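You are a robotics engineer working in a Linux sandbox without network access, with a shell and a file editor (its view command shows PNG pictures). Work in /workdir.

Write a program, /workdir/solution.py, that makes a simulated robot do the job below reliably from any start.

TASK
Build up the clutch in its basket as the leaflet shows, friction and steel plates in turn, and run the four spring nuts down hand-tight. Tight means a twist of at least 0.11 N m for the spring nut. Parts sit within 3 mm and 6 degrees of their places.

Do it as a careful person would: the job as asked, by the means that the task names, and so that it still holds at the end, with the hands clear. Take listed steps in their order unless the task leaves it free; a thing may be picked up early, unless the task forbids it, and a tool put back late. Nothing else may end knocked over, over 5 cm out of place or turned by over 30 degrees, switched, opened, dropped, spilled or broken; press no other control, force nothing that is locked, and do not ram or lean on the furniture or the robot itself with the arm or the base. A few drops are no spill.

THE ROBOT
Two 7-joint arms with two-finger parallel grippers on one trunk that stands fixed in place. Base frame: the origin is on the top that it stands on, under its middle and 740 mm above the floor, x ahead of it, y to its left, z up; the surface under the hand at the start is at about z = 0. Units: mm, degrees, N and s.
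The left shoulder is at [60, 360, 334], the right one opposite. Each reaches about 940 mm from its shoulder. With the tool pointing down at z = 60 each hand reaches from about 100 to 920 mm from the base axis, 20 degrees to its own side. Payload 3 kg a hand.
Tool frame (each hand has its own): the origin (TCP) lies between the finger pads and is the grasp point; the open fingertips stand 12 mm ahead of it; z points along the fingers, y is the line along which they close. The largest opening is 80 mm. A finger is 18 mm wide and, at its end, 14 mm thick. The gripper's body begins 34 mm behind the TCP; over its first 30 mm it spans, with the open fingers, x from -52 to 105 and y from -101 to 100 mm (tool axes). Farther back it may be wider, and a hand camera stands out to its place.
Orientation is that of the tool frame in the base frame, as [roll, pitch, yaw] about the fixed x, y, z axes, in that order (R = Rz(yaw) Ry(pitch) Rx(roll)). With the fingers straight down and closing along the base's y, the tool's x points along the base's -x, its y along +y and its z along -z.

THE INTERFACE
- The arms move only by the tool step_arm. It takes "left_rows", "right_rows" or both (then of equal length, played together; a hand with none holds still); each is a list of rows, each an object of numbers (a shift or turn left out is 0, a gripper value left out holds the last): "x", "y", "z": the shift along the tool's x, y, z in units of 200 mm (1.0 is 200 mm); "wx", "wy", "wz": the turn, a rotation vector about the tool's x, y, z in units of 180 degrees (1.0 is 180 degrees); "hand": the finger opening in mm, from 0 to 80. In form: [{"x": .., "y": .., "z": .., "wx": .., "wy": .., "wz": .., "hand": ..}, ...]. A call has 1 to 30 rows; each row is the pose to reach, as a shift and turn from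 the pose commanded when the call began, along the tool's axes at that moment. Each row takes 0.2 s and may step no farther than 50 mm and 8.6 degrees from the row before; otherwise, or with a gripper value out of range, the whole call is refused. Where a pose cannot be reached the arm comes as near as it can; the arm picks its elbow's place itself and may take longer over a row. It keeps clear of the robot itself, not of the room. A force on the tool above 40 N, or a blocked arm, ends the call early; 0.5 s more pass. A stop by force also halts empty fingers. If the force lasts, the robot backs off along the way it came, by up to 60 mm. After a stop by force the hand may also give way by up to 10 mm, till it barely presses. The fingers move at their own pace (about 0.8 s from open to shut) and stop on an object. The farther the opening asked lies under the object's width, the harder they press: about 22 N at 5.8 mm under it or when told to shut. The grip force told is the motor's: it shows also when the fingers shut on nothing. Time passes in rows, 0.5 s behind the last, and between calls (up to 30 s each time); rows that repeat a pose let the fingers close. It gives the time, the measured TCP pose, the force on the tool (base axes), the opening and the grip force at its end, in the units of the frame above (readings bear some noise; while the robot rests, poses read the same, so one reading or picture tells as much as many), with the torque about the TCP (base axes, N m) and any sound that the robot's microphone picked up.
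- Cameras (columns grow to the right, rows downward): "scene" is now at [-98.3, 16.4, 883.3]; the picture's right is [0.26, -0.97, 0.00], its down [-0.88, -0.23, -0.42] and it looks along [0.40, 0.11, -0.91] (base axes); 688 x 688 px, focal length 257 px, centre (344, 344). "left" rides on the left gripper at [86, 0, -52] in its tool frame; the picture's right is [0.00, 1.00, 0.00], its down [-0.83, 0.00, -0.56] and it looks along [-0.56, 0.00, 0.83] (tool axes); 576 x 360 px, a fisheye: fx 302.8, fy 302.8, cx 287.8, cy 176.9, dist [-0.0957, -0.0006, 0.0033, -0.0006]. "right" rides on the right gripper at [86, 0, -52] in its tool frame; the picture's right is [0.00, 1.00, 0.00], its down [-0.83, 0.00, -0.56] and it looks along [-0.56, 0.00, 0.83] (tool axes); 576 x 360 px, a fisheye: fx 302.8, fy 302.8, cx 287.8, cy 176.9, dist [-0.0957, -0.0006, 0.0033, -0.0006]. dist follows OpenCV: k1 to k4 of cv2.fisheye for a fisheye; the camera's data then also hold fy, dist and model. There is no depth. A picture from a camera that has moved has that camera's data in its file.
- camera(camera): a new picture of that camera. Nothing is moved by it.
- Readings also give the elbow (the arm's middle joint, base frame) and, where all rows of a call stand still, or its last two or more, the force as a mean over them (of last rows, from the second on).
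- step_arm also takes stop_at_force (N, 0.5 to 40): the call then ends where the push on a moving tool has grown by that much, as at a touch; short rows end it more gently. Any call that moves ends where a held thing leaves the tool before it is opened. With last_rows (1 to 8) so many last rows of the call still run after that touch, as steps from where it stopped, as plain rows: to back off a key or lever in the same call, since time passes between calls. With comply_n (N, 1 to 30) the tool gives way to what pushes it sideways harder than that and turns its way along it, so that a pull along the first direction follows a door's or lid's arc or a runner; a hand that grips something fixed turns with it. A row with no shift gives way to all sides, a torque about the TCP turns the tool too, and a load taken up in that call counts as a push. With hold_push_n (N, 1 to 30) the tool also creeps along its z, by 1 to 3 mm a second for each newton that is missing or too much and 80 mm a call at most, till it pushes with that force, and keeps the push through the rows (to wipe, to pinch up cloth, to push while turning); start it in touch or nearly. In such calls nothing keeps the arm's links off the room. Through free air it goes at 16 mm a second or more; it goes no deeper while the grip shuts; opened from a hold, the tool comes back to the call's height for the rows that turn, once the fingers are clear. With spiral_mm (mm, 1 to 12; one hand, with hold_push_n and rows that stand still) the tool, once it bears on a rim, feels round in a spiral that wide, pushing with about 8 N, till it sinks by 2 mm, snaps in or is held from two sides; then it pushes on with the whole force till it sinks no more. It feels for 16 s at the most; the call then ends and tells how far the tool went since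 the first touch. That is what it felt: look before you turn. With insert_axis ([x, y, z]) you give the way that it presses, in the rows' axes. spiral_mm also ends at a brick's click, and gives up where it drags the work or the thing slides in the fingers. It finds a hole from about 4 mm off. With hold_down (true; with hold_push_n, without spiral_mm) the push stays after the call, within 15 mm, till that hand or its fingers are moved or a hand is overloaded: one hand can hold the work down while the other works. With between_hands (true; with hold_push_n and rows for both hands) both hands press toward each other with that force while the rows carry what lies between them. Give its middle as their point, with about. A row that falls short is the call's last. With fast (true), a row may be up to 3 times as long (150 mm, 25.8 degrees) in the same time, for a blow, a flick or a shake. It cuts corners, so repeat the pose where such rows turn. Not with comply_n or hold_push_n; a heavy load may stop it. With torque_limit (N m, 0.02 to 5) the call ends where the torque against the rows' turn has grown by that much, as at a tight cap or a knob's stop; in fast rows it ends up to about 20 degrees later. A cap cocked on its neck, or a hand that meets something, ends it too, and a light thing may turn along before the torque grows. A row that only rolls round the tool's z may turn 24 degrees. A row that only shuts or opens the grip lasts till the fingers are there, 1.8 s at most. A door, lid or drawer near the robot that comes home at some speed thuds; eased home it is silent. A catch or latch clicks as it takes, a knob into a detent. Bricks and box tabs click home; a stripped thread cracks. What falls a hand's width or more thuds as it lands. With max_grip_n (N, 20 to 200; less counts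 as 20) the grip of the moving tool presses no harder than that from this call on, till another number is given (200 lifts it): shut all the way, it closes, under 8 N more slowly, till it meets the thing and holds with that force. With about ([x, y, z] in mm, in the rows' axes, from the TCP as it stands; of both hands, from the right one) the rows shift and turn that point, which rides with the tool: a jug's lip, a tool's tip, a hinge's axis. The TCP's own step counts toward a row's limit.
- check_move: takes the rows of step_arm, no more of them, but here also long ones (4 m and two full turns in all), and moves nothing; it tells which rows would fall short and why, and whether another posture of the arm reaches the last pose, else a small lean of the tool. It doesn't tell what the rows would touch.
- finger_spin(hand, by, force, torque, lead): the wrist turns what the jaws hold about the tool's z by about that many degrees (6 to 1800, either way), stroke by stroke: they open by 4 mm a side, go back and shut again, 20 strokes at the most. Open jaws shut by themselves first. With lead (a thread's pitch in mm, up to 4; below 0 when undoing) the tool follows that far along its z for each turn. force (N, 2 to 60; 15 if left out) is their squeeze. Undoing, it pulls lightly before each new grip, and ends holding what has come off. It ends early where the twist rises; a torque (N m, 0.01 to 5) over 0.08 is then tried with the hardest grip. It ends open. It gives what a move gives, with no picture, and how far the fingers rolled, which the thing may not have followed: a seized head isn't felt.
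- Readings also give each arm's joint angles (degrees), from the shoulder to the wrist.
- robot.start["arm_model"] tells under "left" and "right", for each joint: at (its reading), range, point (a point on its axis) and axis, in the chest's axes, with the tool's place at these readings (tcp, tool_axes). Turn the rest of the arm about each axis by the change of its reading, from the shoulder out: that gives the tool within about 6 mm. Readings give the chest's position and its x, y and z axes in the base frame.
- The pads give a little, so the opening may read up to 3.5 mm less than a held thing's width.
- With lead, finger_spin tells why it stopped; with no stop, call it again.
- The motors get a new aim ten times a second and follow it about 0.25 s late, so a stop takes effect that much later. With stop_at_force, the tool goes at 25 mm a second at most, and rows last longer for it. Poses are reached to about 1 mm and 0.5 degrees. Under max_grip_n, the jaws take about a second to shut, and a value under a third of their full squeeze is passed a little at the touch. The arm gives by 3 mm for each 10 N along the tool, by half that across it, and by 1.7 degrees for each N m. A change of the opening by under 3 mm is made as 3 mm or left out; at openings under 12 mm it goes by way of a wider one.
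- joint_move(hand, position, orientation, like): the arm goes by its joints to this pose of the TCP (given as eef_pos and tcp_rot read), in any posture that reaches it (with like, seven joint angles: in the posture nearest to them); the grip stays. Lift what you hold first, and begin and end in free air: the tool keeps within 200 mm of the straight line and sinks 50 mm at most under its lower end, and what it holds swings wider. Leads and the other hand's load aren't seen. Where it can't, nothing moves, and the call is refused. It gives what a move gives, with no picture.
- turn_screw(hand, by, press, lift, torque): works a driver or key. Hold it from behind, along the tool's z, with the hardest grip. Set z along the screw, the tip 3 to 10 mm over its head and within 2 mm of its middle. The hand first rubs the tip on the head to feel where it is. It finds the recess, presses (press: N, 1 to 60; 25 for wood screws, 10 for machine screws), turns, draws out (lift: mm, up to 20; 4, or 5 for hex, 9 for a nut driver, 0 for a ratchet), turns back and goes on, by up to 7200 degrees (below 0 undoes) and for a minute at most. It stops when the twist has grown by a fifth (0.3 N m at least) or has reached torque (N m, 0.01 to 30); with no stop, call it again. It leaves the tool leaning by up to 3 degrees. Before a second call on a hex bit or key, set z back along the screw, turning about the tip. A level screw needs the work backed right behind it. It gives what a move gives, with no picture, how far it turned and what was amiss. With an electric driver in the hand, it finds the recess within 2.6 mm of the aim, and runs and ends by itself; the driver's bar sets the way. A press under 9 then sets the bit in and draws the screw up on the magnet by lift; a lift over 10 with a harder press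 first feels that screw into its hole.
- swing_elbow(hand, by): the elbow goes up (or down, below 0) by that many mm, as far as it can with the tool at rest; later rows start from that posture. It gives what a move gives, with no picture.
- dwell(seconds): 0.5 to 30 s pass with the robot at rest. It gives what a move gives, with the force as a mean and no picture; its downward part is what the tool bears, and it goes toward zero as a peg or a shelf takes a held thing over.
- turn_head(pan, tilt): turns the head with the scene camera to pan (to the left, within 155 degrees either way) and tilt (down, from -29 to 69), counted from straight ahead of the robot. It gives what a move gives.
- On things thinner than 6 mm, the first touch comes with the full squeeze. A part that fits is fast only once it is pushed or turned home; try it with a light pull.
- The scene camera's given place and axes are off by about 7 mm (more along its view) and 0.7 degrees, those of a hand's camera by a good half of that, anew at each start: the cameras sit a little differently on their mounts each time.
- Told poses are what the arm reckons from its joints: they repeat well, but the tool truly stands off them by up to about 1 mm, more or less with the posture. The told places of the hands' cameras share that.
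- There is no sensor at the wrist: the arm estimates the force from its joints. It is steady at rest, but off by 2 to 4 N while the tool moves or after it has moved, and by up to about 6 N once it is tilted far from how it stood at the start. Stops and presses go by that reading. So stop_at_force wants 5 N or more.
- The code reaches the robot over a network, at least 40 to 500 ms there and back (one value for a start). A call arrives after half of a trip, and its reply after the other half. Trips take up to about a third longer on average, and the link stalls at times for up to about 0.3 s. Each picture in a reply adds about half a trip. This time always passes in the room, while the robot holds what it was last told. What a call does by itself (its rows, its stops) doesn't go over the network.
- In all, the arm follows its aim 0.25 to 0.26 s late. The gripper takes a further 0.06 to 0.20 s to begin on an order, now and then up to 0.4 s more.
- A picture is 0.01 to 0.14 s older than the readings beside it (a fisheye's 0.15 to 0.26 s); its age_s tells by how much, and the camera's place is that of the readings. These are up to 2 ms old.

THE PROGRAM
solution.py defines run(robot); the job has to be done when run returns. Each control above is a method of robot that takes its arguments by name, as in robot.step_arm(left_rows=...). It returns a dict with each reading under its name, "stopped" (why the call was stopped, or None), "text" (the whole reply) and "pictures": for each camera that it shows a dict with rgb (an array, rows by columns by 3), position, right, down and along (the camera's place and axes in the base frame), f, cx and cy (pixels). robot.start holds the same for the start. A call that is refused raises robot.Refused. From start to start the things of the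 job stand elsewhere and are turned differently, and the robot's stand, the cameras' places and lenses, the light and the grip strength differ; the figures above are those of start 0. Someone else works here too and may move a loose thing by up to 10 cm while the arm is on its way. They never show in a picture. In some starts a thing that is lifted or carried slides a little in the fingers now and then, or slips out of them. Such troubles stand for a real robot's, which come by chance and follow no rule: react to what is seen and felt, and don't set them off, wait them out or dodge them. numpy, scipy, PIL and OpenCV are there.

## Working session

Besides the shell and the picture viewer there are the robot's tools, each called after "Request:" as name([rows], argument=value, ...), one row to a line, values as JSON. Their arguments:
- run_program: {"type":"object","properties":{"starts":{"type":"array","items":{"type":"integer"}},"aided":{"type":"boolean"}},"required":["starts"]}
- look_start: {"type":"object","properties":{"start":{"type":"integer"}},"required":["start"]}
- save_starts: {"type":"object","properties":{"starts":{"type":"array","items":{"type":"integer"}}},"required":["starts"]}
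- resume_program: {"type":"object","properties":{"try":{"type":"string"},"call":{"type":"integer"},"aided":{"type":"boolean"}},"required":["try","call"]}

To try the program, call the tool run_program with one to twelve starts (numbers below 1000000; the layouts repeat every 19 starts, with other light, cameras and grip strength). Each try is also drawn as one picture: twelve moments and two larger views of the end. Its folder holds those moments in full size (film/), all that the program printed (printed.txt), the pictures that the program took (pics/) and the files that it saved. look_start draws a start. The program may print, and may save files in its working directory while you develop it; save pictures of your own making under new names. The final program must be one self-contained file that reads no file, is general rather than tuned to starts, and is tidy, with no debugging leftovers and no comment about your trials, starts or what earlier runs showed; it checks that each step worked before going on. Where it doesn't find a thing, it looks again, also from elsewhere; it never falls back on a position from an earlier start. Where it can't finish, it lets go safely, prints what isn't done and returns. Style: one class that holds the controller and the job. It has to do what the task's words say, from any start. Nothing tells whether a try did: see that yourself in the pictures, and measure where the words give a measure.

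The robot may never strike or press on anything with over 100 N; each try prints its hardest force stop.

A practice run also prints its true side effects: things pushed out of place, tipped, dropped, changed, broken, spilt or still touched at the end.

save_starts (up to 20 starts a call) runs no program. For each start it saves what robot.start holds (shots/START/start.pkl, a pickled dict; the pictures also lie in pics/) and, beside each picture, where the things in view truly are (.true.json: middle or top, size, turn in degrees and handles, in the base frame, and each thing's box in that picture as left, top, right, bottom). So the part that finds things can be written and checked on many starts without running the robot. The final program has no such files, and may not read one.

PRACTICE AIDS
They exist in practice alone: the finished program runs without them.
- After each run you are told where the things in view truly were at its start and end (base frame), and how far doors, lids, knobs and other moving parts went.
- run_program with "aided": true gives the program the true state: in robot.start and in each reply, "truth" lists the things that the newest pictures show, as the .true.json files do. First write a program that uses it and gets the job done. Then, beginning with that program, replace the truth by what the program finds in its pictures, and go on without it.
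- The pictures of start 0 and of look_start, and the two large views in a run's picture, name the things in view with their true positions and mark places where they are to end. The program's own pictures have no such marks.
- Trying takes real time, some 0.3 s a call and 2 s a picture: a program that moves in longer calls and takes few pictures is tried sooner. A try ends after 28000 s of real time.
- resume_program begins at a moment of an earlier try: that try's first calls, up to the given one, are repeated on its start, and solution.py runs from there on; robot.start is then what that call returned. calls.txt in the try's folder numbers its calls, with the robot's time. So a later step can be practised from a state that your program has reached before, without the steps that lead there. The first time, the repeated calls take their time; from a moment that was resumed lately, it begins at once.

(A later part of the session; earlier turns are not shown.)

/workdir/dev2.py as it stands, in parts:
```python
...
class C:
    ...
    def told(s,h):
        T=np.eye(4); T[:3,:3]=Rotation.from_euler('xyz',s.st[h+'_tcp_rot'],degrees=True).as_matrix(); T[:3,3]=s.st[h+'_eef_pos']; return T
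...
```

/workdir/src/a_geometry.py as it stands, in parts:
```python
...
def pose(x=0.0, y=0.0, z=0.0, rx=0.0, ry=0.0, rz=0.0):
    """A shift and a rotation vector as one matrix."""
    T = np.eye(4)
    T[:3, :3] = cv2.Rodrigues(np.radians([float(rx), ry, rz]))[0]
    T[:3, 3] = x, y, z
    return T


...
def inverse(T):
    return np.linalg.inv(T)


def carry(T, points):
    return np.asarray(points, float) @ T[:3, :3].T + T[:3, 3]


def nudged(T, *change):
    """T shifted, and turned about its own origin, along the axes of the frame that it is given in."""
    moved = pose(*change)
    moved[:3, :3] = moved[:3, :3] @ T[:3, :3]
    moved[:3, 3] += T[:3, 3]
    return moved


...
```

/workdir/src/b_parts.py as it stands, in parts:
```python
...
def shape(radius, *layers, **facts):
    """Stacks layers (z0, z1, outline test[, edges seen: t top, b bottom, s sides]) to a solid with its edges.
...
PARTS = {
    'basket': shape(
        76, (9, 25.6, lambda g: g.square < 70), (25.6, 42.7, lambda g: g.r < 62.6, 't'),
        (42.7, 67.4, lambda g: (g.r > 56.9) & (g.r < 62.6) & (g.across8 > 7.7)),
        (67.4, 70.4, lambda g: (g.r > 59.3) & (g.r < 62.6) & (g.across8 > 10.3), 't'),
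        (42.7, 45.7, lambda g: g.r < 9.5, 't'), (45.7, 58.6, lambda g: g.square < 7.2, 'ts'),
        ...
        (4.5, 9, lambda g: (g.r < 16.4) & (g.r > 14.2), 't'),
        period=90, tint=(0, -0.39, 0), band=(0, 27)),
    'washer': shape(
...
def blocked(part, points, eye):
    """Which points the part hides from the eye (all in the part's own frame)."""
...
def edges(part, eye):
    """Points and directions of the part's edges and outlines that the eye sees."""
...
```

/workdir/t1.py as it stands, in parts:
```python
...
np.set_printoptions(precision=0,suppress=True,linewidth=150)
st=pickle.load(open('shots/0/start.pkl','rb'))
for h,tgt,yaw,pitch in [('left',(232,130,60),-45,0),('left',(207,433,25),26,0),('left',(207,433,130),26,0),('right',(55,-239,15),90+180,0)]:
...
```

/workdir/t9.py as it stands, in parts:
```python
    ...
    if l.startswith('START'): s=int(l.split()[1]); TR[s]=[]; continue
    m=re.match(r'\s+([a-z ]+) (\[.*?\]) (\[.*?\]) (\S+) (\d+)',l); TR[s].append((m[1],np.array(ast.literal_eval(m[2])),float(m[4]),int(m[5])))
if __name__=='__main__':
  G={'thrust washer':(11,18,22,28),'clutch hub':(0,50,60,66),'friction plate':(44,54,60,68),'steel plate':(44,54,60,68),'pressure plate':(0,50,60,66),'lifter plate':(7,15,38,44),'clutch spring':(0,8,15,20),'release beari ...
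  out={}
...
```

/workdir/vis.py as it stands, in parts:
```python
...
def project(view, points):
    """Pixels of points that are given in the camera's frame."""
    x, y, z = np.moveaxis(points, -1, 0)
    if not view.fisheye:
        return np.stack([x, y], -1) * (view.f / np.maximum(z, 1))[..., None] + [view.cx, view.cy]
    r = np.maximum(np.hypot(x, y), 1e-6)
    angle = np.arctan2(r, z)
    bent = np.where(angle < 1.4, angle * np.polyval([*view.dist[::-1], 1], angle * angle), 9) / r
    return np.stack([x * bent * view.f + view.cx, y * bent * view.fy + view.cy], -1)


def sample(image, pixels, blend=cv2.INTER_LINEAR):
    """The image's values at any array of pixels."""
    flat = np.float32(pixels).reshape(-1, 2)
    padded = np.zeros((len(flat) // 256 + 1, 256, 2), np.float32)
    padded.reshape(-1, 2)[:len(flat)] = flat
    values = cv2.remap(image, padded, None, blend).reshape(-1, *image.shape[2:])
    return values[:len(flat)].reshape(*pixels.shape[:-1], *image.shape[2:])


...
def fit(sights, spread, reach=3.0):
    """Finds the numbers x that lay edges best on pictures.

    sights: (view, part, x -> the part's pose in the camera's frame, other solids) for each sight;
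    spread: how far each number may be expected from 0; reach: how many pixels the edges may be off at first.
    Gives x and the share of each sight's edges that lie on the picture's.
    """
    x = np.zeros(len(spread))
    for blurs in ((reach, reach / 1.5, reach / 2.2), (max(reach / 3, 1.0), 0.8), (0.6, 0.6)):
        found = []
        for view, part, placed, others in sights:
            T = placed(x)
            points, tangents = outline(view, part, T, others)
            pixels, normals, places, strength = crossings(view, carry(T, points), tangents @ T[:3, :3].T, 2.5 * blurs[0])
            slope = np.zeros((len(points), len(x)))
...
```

```bash
cd /workdir && cat > src/c_pictures.py <<'EOF'
# ---------------------------------------------------------------- pictures

def prepare(picture, hand, opening):
    """A hand camera's picture with its colour slopes, in units of the grain, where the hand is not in the way."""
    view = Record(**picture, hand=hand, told=np.eye(4))
    u, _, vt = np.linalg.svd(np.array([view.right, view.down, view.along], float).T)
    view.told[:3, :3], view.told[:3, 3] = u @ vt, view.position
    height, width = view.rgb.shape[:2]
    column, row = np.meshgrid(np.arange(width) - view.cx, np.arange(height) - view.cy)
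    view.valid = np.uint8((np.hypot(column, row) < 0.91 * view.f) & (row < 0.6 * view.f - 0.15 * abs(column)))
    view.valid[[0, 1, -2, -1]] = view.valid[:, [0, 1, -2, -1]] = 0
    for side in (-1, 1):
        corners = [(x, side * (opening / 2 + y), z) for x in (-10, 10) for y, z in FINGER_PROFILE]
        pixels = project(view, carry(view.told_tool, corners) if False else carry(inverse(CAMERA), corners))
        cv2.fillConvexPoly(view.valid, cv2.convexHull(np.int32(pixels)), 0)
    view.smooth = cv2.GaussianBlur(view.rgb.astype(np.float32), (0, 0), 0.7)
    channels = view.smooth @ np.float32([[1, 1, 0.5], [1.5, -1, 0.5], [0.5, 0, -1]])
    dx, dy = (cv2.Scharr(channels, cv2.CV_32F, *order) for order in ((1, 0), (0, 1)))
    grain = np.maximum(np.percentile(np.hypot(dx, dy)[view.valid > 0], 40, axis=0), 16)
    view.dx, view.dy = dx, dy = [np.float32(d / grain * view.valid[..., None]) for d in (dx, dy)]
    doubled = np.stack([np.sum(dx * dx - dy * dy, -1), np.sum(2 * dx * dy, -1)], -1)
    view.grain = cv2.GaussianBlur(doubled / (np.sum(dx * dx + dy * dy, -1, keepdims=True) + 30), (0, 0), 0.8)
    return view


def project(view, points):
    """Pixels of points that are given in the camera's frame."""
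    x, y, z = np.moveaxis(points, -1, 0)
    r = np.maximum(np.hypot(x, y), 1e-6)
    angle = np.arctan2(r, z)
    bent = np.where(angle < 1.4, angle * np.polyval([*view.dist[::-1], 1], angle * angle), 9) / r
    return np.stack([x * bent * view.f + view.cx, y * bent * view.fy + view.cy], -1)


def sample(image, pixels, blend=cv2.INTER_LINEAR):
    """The image's values at any array of pixels."""
    flat = np.float32(pixels).reshape(-1, 2)
    padded = np.zeros((len(flat) // 256 + 1, 256, 2), np.float32)
    padded.reshape(-1, 2)[:len(flat)] = flat
    values = cv2.remap(image, padded, None, blend).reshape(-1, *image.shape[2:])
    return values[:len(flat)].reshape(*pixels.shape[:-1], *image.shape[2:])


def in_sight(view, points, others=()):
    """Which points (camera's frame) lie in the picture and not behind the other (part, pose) pairs."""
    seen = sample(view.valid, project(view, points), cv2.INTER_NEAREST) > 0
    for other, placed in others:
        there = inverse(placed)
        seen[seen] = ~blocked(other, carry(there, points[seen]), there[:3, 3])
    return seen


def pixels_and_normals(view, placed, points, tangents):
    pixels = project(view, carry(placed, points))
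    way = project(view, carry(placed, points + 0.1 * tangents)) - pixels
    return pixels, way[:, ::-1] * [1, -1] / np.maximum(np.linalg.norm(way, axis=1, keepdims=True), 1e-9)


def crossings(view, pixels, normals, reach):
    """The places and strengths of the picture's edges along each normal."""
    steps = np.arange(-reach - 1, reach + 1.1, 0.5)
    line = pixels[:, None] + steps[:, None] * normals[:, None]
    dx, dy, (nx, ny) = sample(view.dx, line), sample(view.dy, line), np.float32(normals.T[..., None, None])
    across, along = np.sum((dx * nx + dy * ny) ** 2, -1), np.sum((dy * nx - dx * ny) ** 2, -1)
    level = gaussian_filter1d(np.sqrt(across), 1.0, axis=1)
    before, here, after = level[:, :-2], level[:, 1:-1], level[:, 2:]
    peak = (here > before) & (here >= after)
    places = steps[1:-1] + 0.25 * (after - before) / np.where(peak, 2 * here - before - after, np.inf)
    strength = np.maximum(across - 2 * along, 0) / (across + along + 12)
    return places, peak * strength[:, 1:-1] * (0.5 + 0.5 * here / (here.max(1, keepdims=True) + 1e-6))


def fit(sights, spread, reach=3.0):
    """Finds the numbers x that lay edges best on pictures.

    sights: (view, part, x -> the part's pose in the camera's frame, solids in the way) for each sight;
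    spread: how far each number may be expected from 0; reach: how many pixels the edges may be off at first.
    Gives x and, for each sight, the share of its edges that lie on the picture's.
    """
    x = np.zeros(len(spread))
    for blurs in ((reach, reach / 1.5, reach / 2.2), (max(reach / 3, 1.0), 0.8), (0.6, 0.6)):
        found = []
        for view, part, placed, others in sights:
            T = placed(x)
            points, tangents = edges(part, inverse(T)[:3, 3])
            seen = in_sight(view, carry(T, points), others)
            points = points[seen]
            pixels, normals = pixels_and_normals(view, T, points, tangents[seen])
            places, strength = crossings(view, pixels, normals, 2.5 * blurs[0])
            slope = np.zeros((len(points), len(x)))
            for i, step in enumerate(np.eye(len(x)) * 0.05):
                moved = placed(x + step)
                if not np.array_equal(moved, T):
                    slope[:, i] = np.sum((project(view, carry(moved, points)) - pixels) * normals, 1) / 0.05
            found.append((slope, places + (slope @ x)[:, None], strength))
        for blur in np.repeat(blurs, 4):
            matrix, vector, shares = np.diag(1 / np.square(spread)), np.zeros(len(x)), []
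            for slope, places, strength in found:
                weight = strength * np.exp(-0.5 * ((places - (slope @ x)[:, None]) / blur) ** 2)
                shares.append(np.minimum(weight.sum(1), 1).sum() / max(len(weight), 20))
                weight /= (weight.sum(1, keepdims=True) + 0.25) * blur ** 2 * 2
                matrix += slope.T @ (slope * weight.sum(1, keepdims=True))
                vector += slope.T @ np.sum(weight * places, 1)
            x = np.linalg.solve(matrix, vector)
    return x, np.array(shares)


def refine(view, part, placed, spread, reach=2.5, others=()):
    """The share of fitting edges and the pose (base frame) of one part that is near a given pose."""
    x, shares = fit([(view, part, lambda x: view.eye @ nudged(placed, *x), [(o, view.eye @ T) for o, T in others])],
                    spread, reach)
    return shares[0], nudged(placed, *x)


def match(view, part, placed, reach, rise=(0,)):
    """Slides the part's edges over the picture, reach mm either way; gives the best score and its pose."""
    T = view.eye @ placed
    points, tangents = edges(part, inverse(T)[:3, 3])
    points, tangents = (a[::len(points) // 130 + 1] for a in (points, tangents))
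    nx, ny = pixels_and_normals(view, T, points, tangents)[1].T
    steps = np.linspace(-reach, reach, 2 * int(reach * view.f / np.linalg.norm(T[:3, 3]) / 1.6) + 3)
    shifts = np.stack(np.meshgrid(steps, steps, rise), -1).reshape(-1, 3)
    moved = np.float32(carry(T, points)) + np.float32(shifts @ view.eye[:3, :3].T)[:, None]
    scores = np.mean(np.sum(sample(view.grain, project(view, moved)) * np.c_[nx * nx - ny * ny, 2 * nx * ny], -1), 1)
    return scores.max(), nudged(placed, *shifts[scores.argmax()])


def ground(view, level=15.0, cell=2.0, half=300.0):
    """The picture as a map of a level plane: its points, where it is known, and its tints against the surroundings."""
    camera = inverse(view.eye)
    middle = camera[:2, 3] + camera[:2, 2] * camera[2, 3] / max(-camera[2, 2], 0.5) / 2
    steps = np.arange(-half, half, cell)
    points = np.stack(np.meshgrid(middle[0] + steps, middle[1] + steps, [level]), -1)[:, :, 0]
    pixels = project(view, carry(view.eye, points))
    known = sample(view.valid, pixels, cv2.INTER_NEAREST) > 0
    known &= np.linalg.norm(points - camera[:3, 3], axis=-1) < 1.9 * (camera[2, 3] - level)
    tints = np.log(sample(view.smooth, pixels) + 6) @ np.float32([[1, 0, 0], [-1, -1, 1], [0, 1, 0]])
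    tints = np.where(known[..., None], tints - np.median(tints[known], 0), 0)
    coded = np.uint8(np.clip(tints * [100, 100, 50] + 128, 0, 255))
    near, far = ((cv2.medianBlur(coded, int(span / cell) | 1) - 128.0) / [100, 100, 50] for span in (60, 240))
    return Record(points=points, known=known, cell=cell, fine=tints - near, coarse=tints - far)


def seeds(plane, part, free):
    """The free places of a ground map whose tint suits the part, best first."""
    tint, weights = np.array(part.tint), np.array([1, 1, 0.08])
    contrast = plane.coarse if part.band[1] - part.band[0] > 30 or part.radius > 70 else plane.fine
    amount = contrast @ (tint * weights) / (tint ** 2 @ weights)
    stray = np.sqrt((contrast - amount[..., None] * tint) ** 2 @ weights / (tint ** 2 @ weights))
    likeness = np.float32(np.clip(np.minimum(amount, 1.5) - 0.7 * stray, 0, 1) * (plane.known & free))
    inner, outer = part.band
    steps = np.arange(-(outer // plane.cell) - 6, outer // plane.cell + 7) * plane.cell
    r = np.hypot(*np.meshgrid(steps, steps))
    band, around = (r >= inner) & (r <= outer), (r > outer + 4) & (r < outer + 12) | (r < inner - 6)
    response = cv2.filter2D(likeness, -1, band / band.sum() - around / around.sum(), borderType=cv2.BORDER_CONSTANT)
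    peaks = (response == maximum_filter(response, int(outer * 1.5 / plane.cell) | 1)) & (response > 0.12) & free
    order = np.argsort(-response[peaks])
    return plane.points[peaks][order], response[peaks][order]


EOF
sed -i 's/carry(view.told_tool, corners) if False else //' src/c_pictures.py
cat > src/hand0.py <<'EOF'
CAMERA = pose(86, 0, -51.6) @ pose(ry=-34.22) @ pose(rz=90)
FINGER_PROFILE = [(-1, 13), (14, 13), (-1, -8), (36, -34), (8, -34)]
EOF
cat > mk0.sh <<'EOF'
cat src/a_geometry.py src/b_parts.py src/hand0.py src/c_pictures.py > core.py
EOF
sh mk0.sh
cat > dw.py <<'EOF'
"""offline helpers"""
import json,glob,pickle,re,ast,time,sys
try: from clutch import *
except ImportError: from core import *
np.set_printoptions(precision=2,suppress=True,linewidth=170)
MOUNTS=pickle.load(open('/workdir/mounts.pkl','rb'))
def load(f,opening=80,mount=np.zeros(6)):
    d=json.load(open(f[:-4]+'.json')); d['rgb']=cv2.imread(f)[:,:,::-1].copy(); d.pop('hand',None)
    v=prepare(d,'left' if 'left' in f else 'right',opening); v.name=f.split('/')[-1][:-4]; v.eye=inverse(v.told@pose(*mount)); return v
def pics(s,c,cal=True): return [load(f,80,MOUNTS[s,c] if cal else np.zeros(6)) for f in sorted(glob.glob(f'/workdir/runs/014_start{s}/pics/*_{c}.png'))[1:]]
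NAMES={'thrust washer':'washer','clutch hub':'hub','lifter plate':'lifter','clutch spring':'spring','release bearing':'bearing','push pin':'pin','spring nut':'nut'}
TR={}
for l in open('/workdir/all_truth.txt'):
    if l.startswith('START'): s=int(l.split()[1]); TR[s]=[]; continue
    m=re.match(r'\s+([a-z ]+) (\[.*?\]) (\[.*?\]) (\S+) (\d+)',l); TR[s].append((NAMES.get(m[1],m[1]),np.array(ast.literal_eval(m[2])),float(m[4]),int(m[5])))
def dots(view,part,placed,others=()):
    T=view.eye@placed; P,_=edges(part,inverse(T)[:3,3]); P=carry(T,P); return project(view,P[in_sight(view,P,[(o,view.eye@t) for o,t in others])])
def overlay(view,items,size=400,margin=10,others=(),text='',whole=False):
    U=[dots(view,p,T,others) for p,T in items]
    A=np.vstack(U) if sum(map(len,U)) and not whole else np.array([[0,0],[576,360.]]); lo,hi=A.min(0)-margin,A.max(0)+margin; c=(lo+hi)/2; s=size/max(hi-lo)
    H=size*5//8 if whole else size
    M=np.array([[-s,0,size/2+s*c[0]],[0,-s,H/2+s*c[1]]])
    im=view.rgb[:,:,::-1].astype(np.float32); im=cv2.warpAffine(im,M,(size,H),flags=cv2.INTER_CUBIC)
    im=np.clip(im/np.percentile(im,99)*255,0,255); im=np.ascontiguousarray((255*(im/255)**0.75).astype(np.uint8))
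    for k,u in enumerate(U):
        for p in u@M[:,:2].T+M[:,2]: cv2.circle(im,tuple(np.rint(p*16).astype(int)),6 if whole else 12,[(0,255,0),(255,255,0),(255,0,255)][k%3],-1,cv2.LINE_AA,4)
    cv2.putText(im,getattr(view,'name','')+' '+text,(4,14),0,0.45,(0,255,255),1)
    return im
def sheet(ims,cols=3,out='/workdir/v/a.png'):
    ims=list(ims)
    while len(ims)%cols: ims.append(ims[0]*0)
    cv2.imwrite(out,np.vstack([np.hstack(ims[i:i+cols]) for i in range(0,len(ims),cols)]))
EOF
cat > u1.py <<'EOF'
from dw import *
stat={}
for s in (6,7,11,13,16,17):
  for c,n in (('right',4),('left',2)):
    for v in pics(s,c)[:n]:
        t=time.time(); pl=ground(v); free=np.ones_like(pl.known)
        truth=TR[s]+[('basket',np.array([232 if s==7 else 282,130,25]),0,0)]
        for k,part in PARTS.items():
            P,R=seeds(pl,part,free)
            for n_,p,_,_ in truth:
                if n_!=k: continue
                ring=p+np.c_[np.cos(np.arange(12)/12*6.28),np.sin(np.arange(12)/12*6.28),np.zeros(12)]*part.radius
                idx=np.rint((ring[:,1::-1]-pl.points[0,0,1::-1])/2).astype(int).clip(0,299)
                vis=pl.known[idx[:,0],idx[:,1]].mean()
                if vis>0.8:
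                    d=np.linalg.norm(P[:,:2]-p[:2],axis=1) if len(P) else np.array([99.]); i=d.argmin()
                    stat.setdefault(k,[]).append((d[i],R[i] if len(P) else 0,i,len(P),s,int(v.name[:3])))
            for n_,p,_,_ in truth:
                if n_==k and k!='nut': 
                    r=np.linalg.norm(pl.points[...,:2]-p[:2],axis=-1); free&=r>(100 if k=='basket' else part.radius+3)
print(time.time()-t)
for k,a in stat.items():
    a=np.array(a); print('%-15s n%3d  d med %.1f max %.1f  resp min %.2f med %.2f rank max %d  nseeds med %d max %d'%(k,len(a),np.median(a[:,0]),a[:,0].max(),a[:,1].min(),np.median(a[:,1]),a[:,2].max(),np.median(a[:,3]),a[:,3].max()), [tuple(np.round(r[[0,4,5]])) for r in a if r[0]>9][:6].__repr__().replace('np.float64',''))
v=pics(11,'right')[0]; w=load('runs/009_start0/pics/'+sorted(glob.glob('runs/009_start0/pics/*left.png'))[4].split('/')[-1],17)
sheet([np.uint8(x.rgb[:,:,::-1]*(0.5+0.5*x.valid[...,None])) for x in (v,w,pics(13,'left')[0],pics(7,'right')[0])],2)
EOF
python u1.py
```

```text
0.14720702171325684
basket          n 27  d med 15.0 max 583.1  resp min 0.00 med 0.15 rank max 0  nseeds med 1 max 1 [((583.0), (6.0), (5.0)), ((16.0), (6.0), (10.0)), ((99.0), (6.0), (27.0)), ((15.0), (6.0), (30.0)), ((99.0), (7.0), (5.0)), ((18.0), (7.0), (10.0))]
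hub             n 16  d med 376.6 max 827.9  resp min 0.27 med 0.34 rank max 1  nseeds med 2 max 10 [((828.0), (6.0), (5.0)), ((409.0), (6.0), (10.0)), ((516.0), (7.0), (5.0)), ((812.0), (11.0), (5.0)), ((383.0), (11.0), (10.0)), ((812.0), (13.0), (5.0))]
pressure plate  n 16  d med 553.1 max 1026.2  resp min 0.23 med 0.35 rank max 1  nseeds med 2 max 4 [((1026.0), (6.0), (5.0)), ((574.0), (6.0), (10.0)), ((657.0), (7.0), (5.0)), ((503.0), (7.0), (10.0)), ((1007.0), (11.0), (5.0)), ((559.0), (11.0), (10.0))]
lifter          n 30  d med 6.0 max 99.0  resp min 0.00 med 0.27 rank max 2  nseeds med 2 max 5 [((99.0), (6.0), (27.0)), ((12.0), (6.0), (30.0)), ((14.0), (7.0), (31.0)), ((99.0), (11.0), (28.0)), ((10.0), (11.0), (31.0)), ((99.0), (13.0), (26.0))]
spring          n 78  d med 5.5 max 99.0  resp min 0.00 med 0.73 rank max 4  nseeds med 4 max 8 [((99.0), (6.0), (27.0)), ((99.0), (6.0), (27.0)), ((99.0), (6.0), (30.0)), ((99.0), (6.0), (30.0)), ((99.0), (7.0), (28.0)), ((99.0), (7.0), (31.0))]
pin             n 30  d med 4.7 max 737.2  resp min 0.12 med 0.33 rank max 4  nseeds med 3 max 12 [((523.0), (6.0), (27.0)), ((737.0), (6.0), (30.0)), ((408.0), (7.0), (28.0)), ((94.0), (7.0), (31.0)), ((185.0), (11.0), (10.0)), ((342.0), (11.0), (28.0))]
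nut             n 19  d med 4.2 max 544.0  resp min 0.20 med 0.53 rank max 7  nseeds med 13 max 19 [((544.0), (11.0), (28.0)), ((344.0), (11.0), (31.0)), ((325.0), (16.0), (26.0)), ((137.0), (16.0), (29.0)), ((391.0), (17.0), (26.0)), ((181.0), (17.0), (29.0))]
steel plate     n 53  d med 9.6 max 170.0  resp min 0.00 med 0.19 rank max 1  nseeds med 3 max 6 [((116.0), (6.0), (7.0)), ((99.0), (6.0), (27.0)), ((99.0), (6.0), (27.0)), ((170.0), (6.0), (30.0)), ((10.0), (6.0), (30.0)), ((99.0), (7.0), (28.0))]
bearing         n 29  d med 2.9 max 391.2  resp min 0.00 med 0.71 rank max 4  nseeds med 3 max 7 [((343.0), (6.0), (27.0)), ((172.0), (6.0), (30.0)), ((99.0), (7.0), (28.0)), ((198.0), (7.0), (31.0)), ((379.0), (11.0), (28.0)), ((204.0), (11.0), (31.0))]
washer          n 25  d med 1.3 max 99.0  resp min 0.00 med 0.82 rank max 0  nseeds med 1 max 4 [((99.0), (6.0), (27.0)), ((99.0), (7.0), (28.0)), ((99.0), (11.0), (28.0)), ((99.0), (13.0), (26.0)), ((99.0), (16.0), (26.0)), ((99.0), (17.0), (26.0))]
friction plate  n 26  d med 3.2 max 157.5  resp min 0.47 med 0.53 rank max 2  nseeds med 4 max 6 [((157.0), (6.0), (27.0)), ((157.0), (7.0), (28.0)), ((157.0), (11.0), (28.0)), ((157.0), (13.0), (26.0)), ((157.0), (16.0), (26.0)), ((157.0), (17.0), (26.0))]
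```

View /workdir/v/a.png

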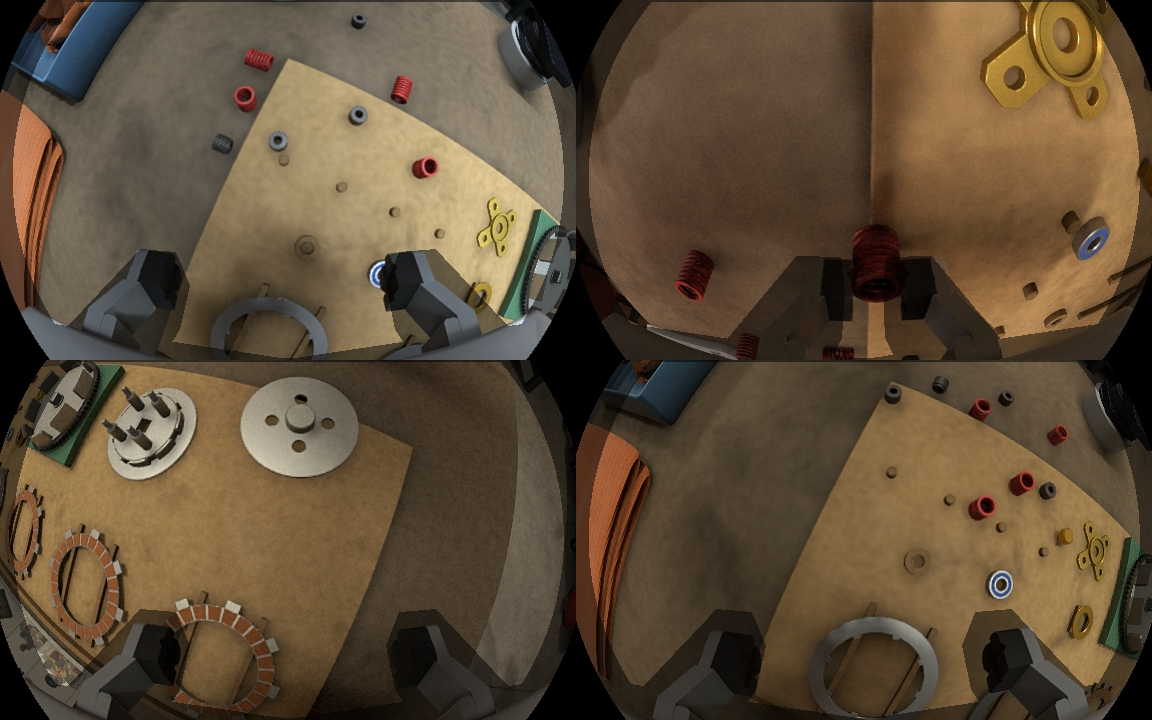

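```bash
cd /workdir && python - <<'EOF'
s=open('src/c_pictures.py').read()
s=s.replace("def ground(view, level=15.0, cell=2.0, half=300.0):","def ground(view, level=15.0, cell=2.0):")
s=s.replace("""    middle = camera[:2, 3] + camera[:2, 2] * camera[2, 3] / max(-camera[2, 2], 0.5) / 2
    steps = np.arange(-half, half, cell)
    points = np.stack(np.meshgrid(middle[0] + steps, middle[1] + steps, [level]), -1)[:, :, 0]
""","""    half = min(1.1 * camera[2, 3] + 130, 400)
    steps = np.arange(-half, half, cell)
    points = np.stack(np.meshgrid(camera[0, 3] + steps, camera[1, 3] + steps, [level]), -1)[:, :, 0]
""")
s=s.replace("< 1.9 * (camera[2, 3] - level)","< 2.2 * (camera[2, 3] - level) + 20")
open('src/c_pictures.py','w').write(s)
s=open('u1.py').read()
s=s.replace(".clip(0,299)",".clip(0,len(pl.known)-1); inside=np.all((idx>0)&(idx<len(pl.known)-1),1)").replace("vis=pl.known[idx[:,0],idx[:,1]].mean()","vis=(pl.known[idx[:,0],idx[:,1]]&inside).mean()")
open('u1.py','w').write(s)
EOF
sh mk0.sh; python u1.py
```

```text
0.2526414394378662
lifter          n 25  d med 5.5 max 14.2  resp min 0.23 med 0.29 rank max 8  nseeds med 2 max 11 [((14.0), (6.0), (30.0)), ((12.0), (11.0), (31.0)), ((10.0), (13.0), (29.0)), ((12.0), (16.0), (29.0)), ((11.0), (17.0), (29.0))]
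spring          n 51  d med 3.5 max 11.9  resp min 0.51 med 0.76 rank max 4  nseeds med 5 max 9 [((10.0), (6.0), (7.0)), ((10.0), (13.0), (7.0)), ((9.0), (13.0), (9.0)), ((12.0), (16.0), (7.0))]
pin             n 19  d med 3.7 max 193.1  resp min 0.13 med 0.83 rank max 4  nseeds med 4 max 13 [((186.0), (11.0), (10.0)), ((193.0), (16.0), (9.0))]
nut             n 13  d med 3.2 max 8.4  resp min 0.36 med 0.62 rank max 8  nseeds med 19 max 25 []
steel plate     n 34  d med 1.7 max 3.2  resp min 0.62 med 0.81 rank max 1  nseeds med 5 max 6 []
bearing         n 20  d med 1.7 max 2.9  resp min 0.61 med 0.76 rank max 0  nseeds med 4 max 9 []
basket          n 17  d med 13.0 max 18.0  resp min 0.15 med 0.26 rank max 0  nseeds med 1 max 1 [((17.0), (6.0), (10.0)), ((16.0), (6.0), (30.0)), ((17.0), (7.0), (10.0)), ((15.0), (11.0), (10.0)), ((14.0), (11.0), (31.0)), ((18.0), (13.0), (9.0))]
washer          n 19  d med 1.3 max 2.7  resp min 0.34 med 0.84 rank max 0  nseeds med 2 max 4 []
pressure plate  n  6  d med 2.6 max 3.9  resp min 0.39 med 0.46 rank max 0  nseeds med 4 max 5 []
friction plate  n 20  d med 2.4 max 4.2  resp min 0.47 med 0.54 rank max 2  nseeds med 5 max 6 []
hub             n  5  d med 3.6 max 5.0  resp min 0.54 med 0.64 rank max 1  nseeds med 5 max 6 []
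```

```bash
cd /workdir && sed -i 's/tint=(0, -0.39, 0), band=(0, 27)/tint=(0, -0.39, 0), band=(0, 35)/' src/b_parts.py && sh mk0.sh && cat > u2.py <<'EOF'
from dw import *
ims=[]
for s,i in ((6,0),(7,1),(13,0),(16,1),(17,0),(17,1)):
    v=pics(s,'right')[i]; pl=ground(v); free=np.ones_like(pl.known)
    for n_,p,_,_ in TR[s]+[('basket',np.array([232 if s==7 else 282,130,25]),0,0)]:
        if n_!='nut': free&=np.linalg.norm(pl.points[...,:2]-p[:2],axis=-1)>(100 if n_=='basket' else PARTS[n_].radius+3)
    P,R=seeds(pl,PARTS['nut'],free)
    im=cv2.resize(v.rgb[:,:,::-1],None,fx=1.5,fy=1.5)
    for p,r in zip(project(v,carry(v.eye,P))*1.5,R): cv2.circle(im,tuple(map(int,p)),14,(0,255,0),1); cv2.putText(im,'%d'%(r*100),(int(p[0])+14,int(p[1])),0,.5,(0,255,255))
    ims.append(im)
sheet(ims,2)
EOF
python u2.py
```

```text
(no output)
```

View /workdir/v/a.png

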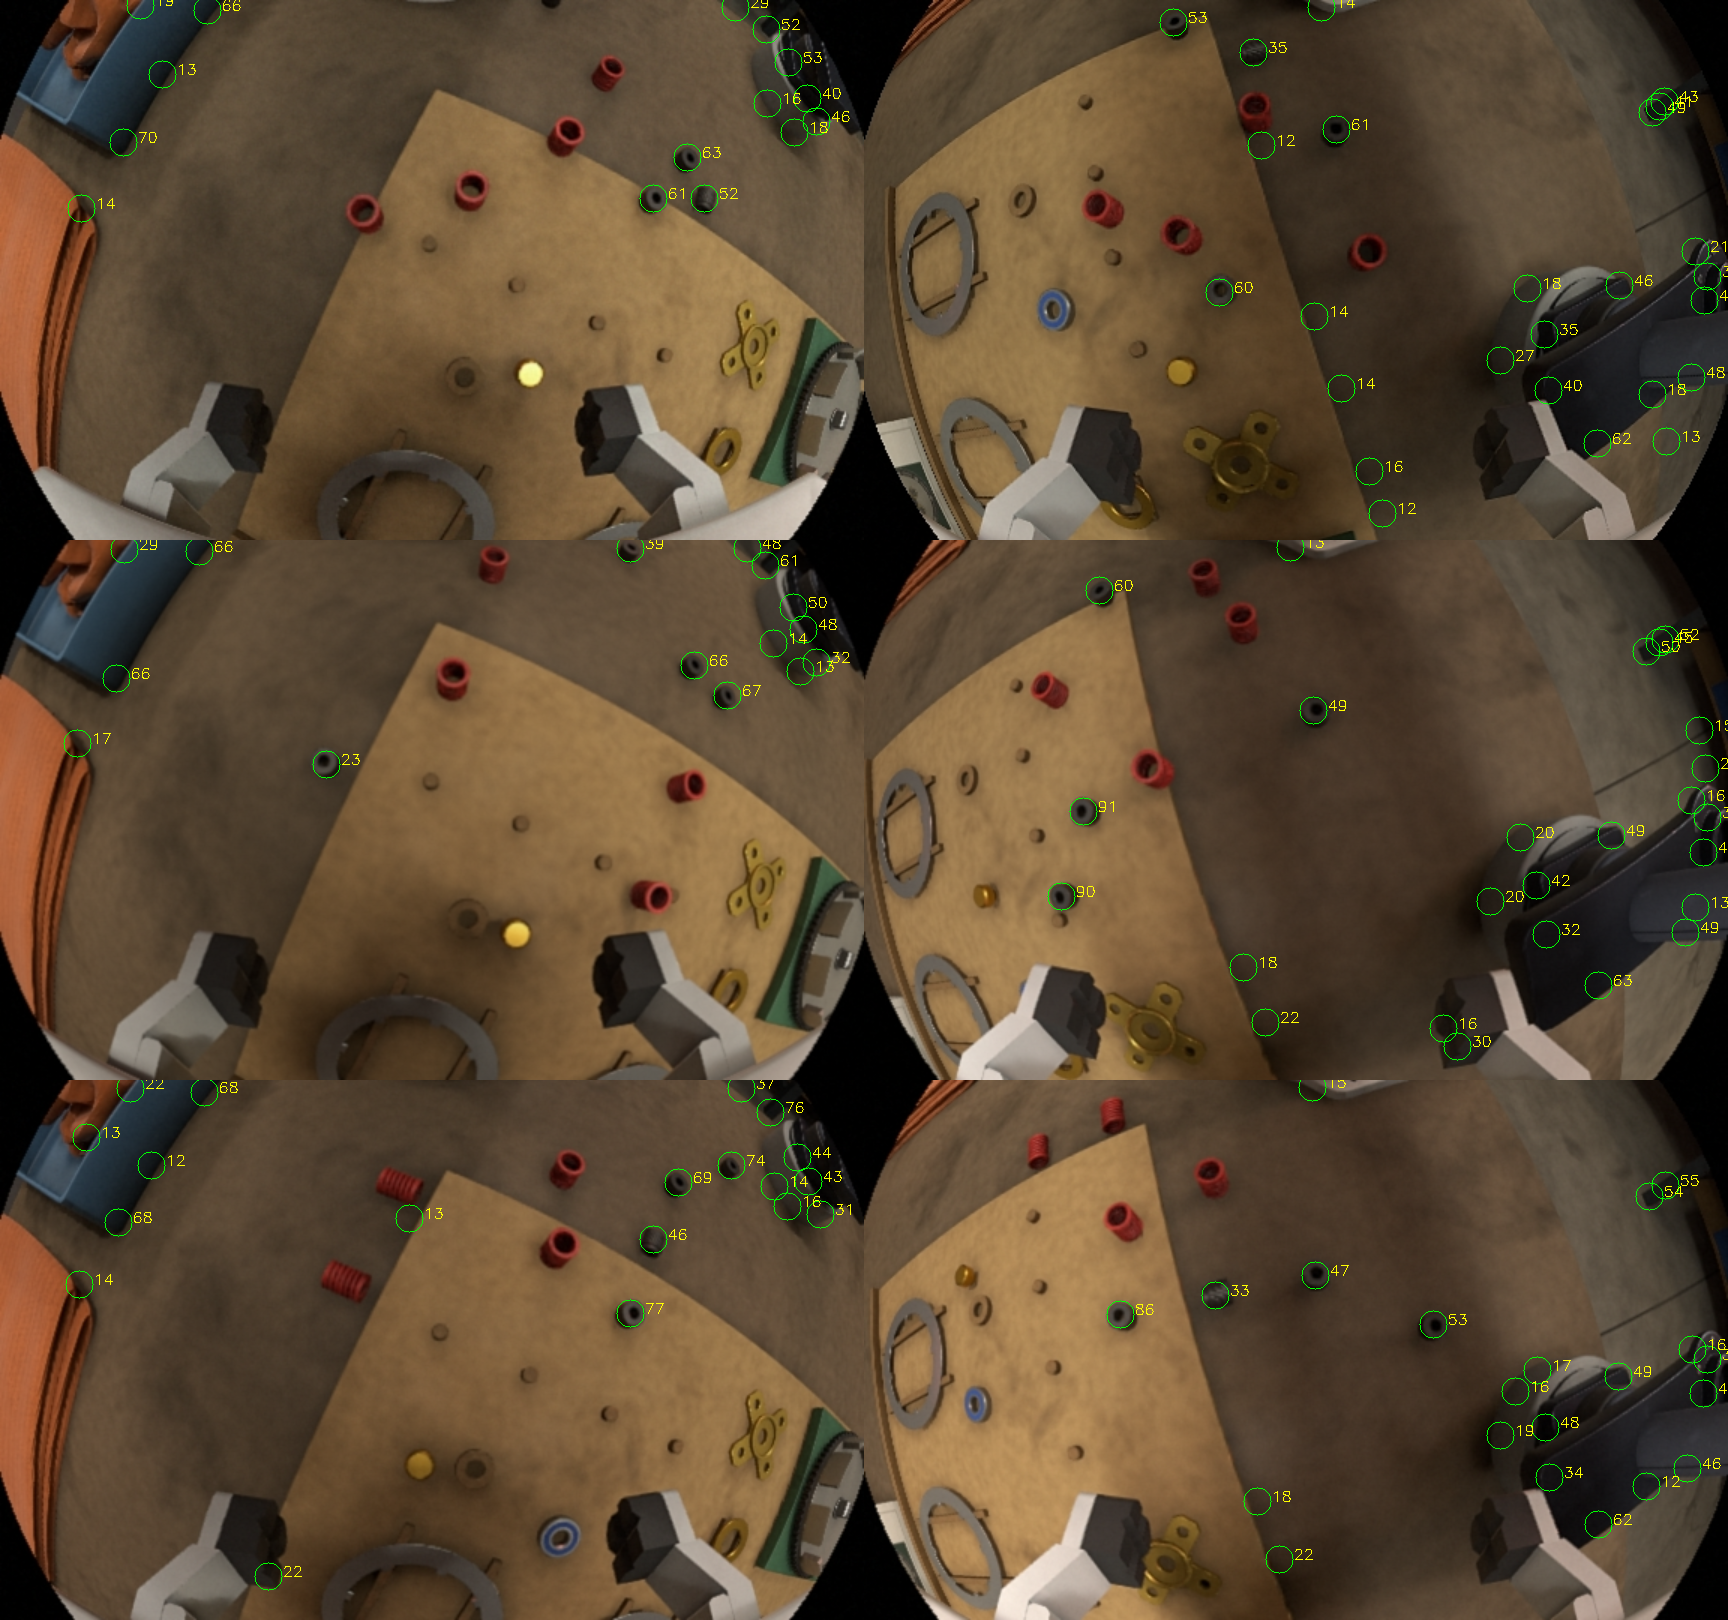

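```bash
cd /workdir && cat > u3.py <<'EOF'
from dw import *
def rect(v,x0,x1,y0,y1,z,res):
    X,Y=np.meshgrid(np.arange(x1,x0,-res),np.arange(y1,y0,-res),indexing='ij')
    im=cv2.remap(v.rgb[:,:,::-1].copy(),np.float32(project(v,carry(v.eye,np.stack([X,Y,0*X+z],-1)))),None,cv2.INTER_CUBIC)
    for gx in range(int(np.ceil(x0/20))*20,x1,20):
        cv2.line(im,(0,int((x1-gx)/res)),(8,int((x1-gx)/res)),(255,255,0),1); cv2.putText(im,str(gx),(10,int((x1-gx)/res)+4),0,.4,(0,255,255))
    for gy in range(int(np.ceil(y0/20))*20,y1,20):
        cv2.line(im,(int((y1-gy)/res),0),(int((y1-gy)/res),8),(255,255,0),1); cv2.putText(im,str(gy),(int((y1-gy)/res)-14,20),0,.35,(0,255,255))
    return im
R=pics(11,'right'); R7=pics(7,'right')
ims=[rect(R[0],180,420,-310,-10,17,.4),rect(R7[0],130,370,-310,-10,17,.4),rect(R[2],300,540,-240,60,16,.4),rect(R[3],310,550,-100,200,16,.4)]
sheet(ims,2)
for s in (0,3,7,18):
    d=pickle.load(open(f'shots/{s}/start.pkl','rb'))['pictures']['scene']
    cv2.imwrite(f'v/sc{s}.png',cv2.resize(d['rgb'][140:420,180:520,::-1],None,fx=2.5,fy=2.5,interpolation=cv2.INTER_CUBIC))
d=pickle.load(open(f'shots/0/start.pkl','rb'))['pictures']['scene']
def ray(u,v): return d['along']+d['right']*(u-d['cx'])/d['f']+d['down']*(v-d['cy'])/d['f']
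for b,t in (((309,282),(311,203)),((421,299),(431,219))):
    r=ray(*b); B=d['position']+r*(0-d['position'][2])/r[2]; r=ray(*t); T=d['position']+r*(B[1]-d['position'][1])/r[1]; print(B,T)
a,b=ray(311,203),ray(431,219)
for z in (220,240,260,280): print(z,[d['position']+r*(z-d['position'][2])/r[2] for r in (a,b)])
sheet([cv2.imread(f'v/sc{s}.png') for s in (0,3,7,18)],2,'v/b.png')
EOF
python u3.py
```

```text
[538.24 340.79   0.  ] [668.89 340.79 273.89]
[ 574.68 -132.59    0.  ] [1200.95 -132.59 -111.68]
220 [array([736.74, 369.48, 220.  ]), array([767.84, -82.92, 220.  ])]
240 [array([711.56, 358.83, 240.  ]), array([741.72, -79.93, 240.  ])]
260 [array([686.38, 348.18, 260.  ]), array([715.61, -76.93, 260.  ])]
280 [array([661.2 , 337.54, 280.  ]), array([689.49, -73.94, 280.  ])]
```

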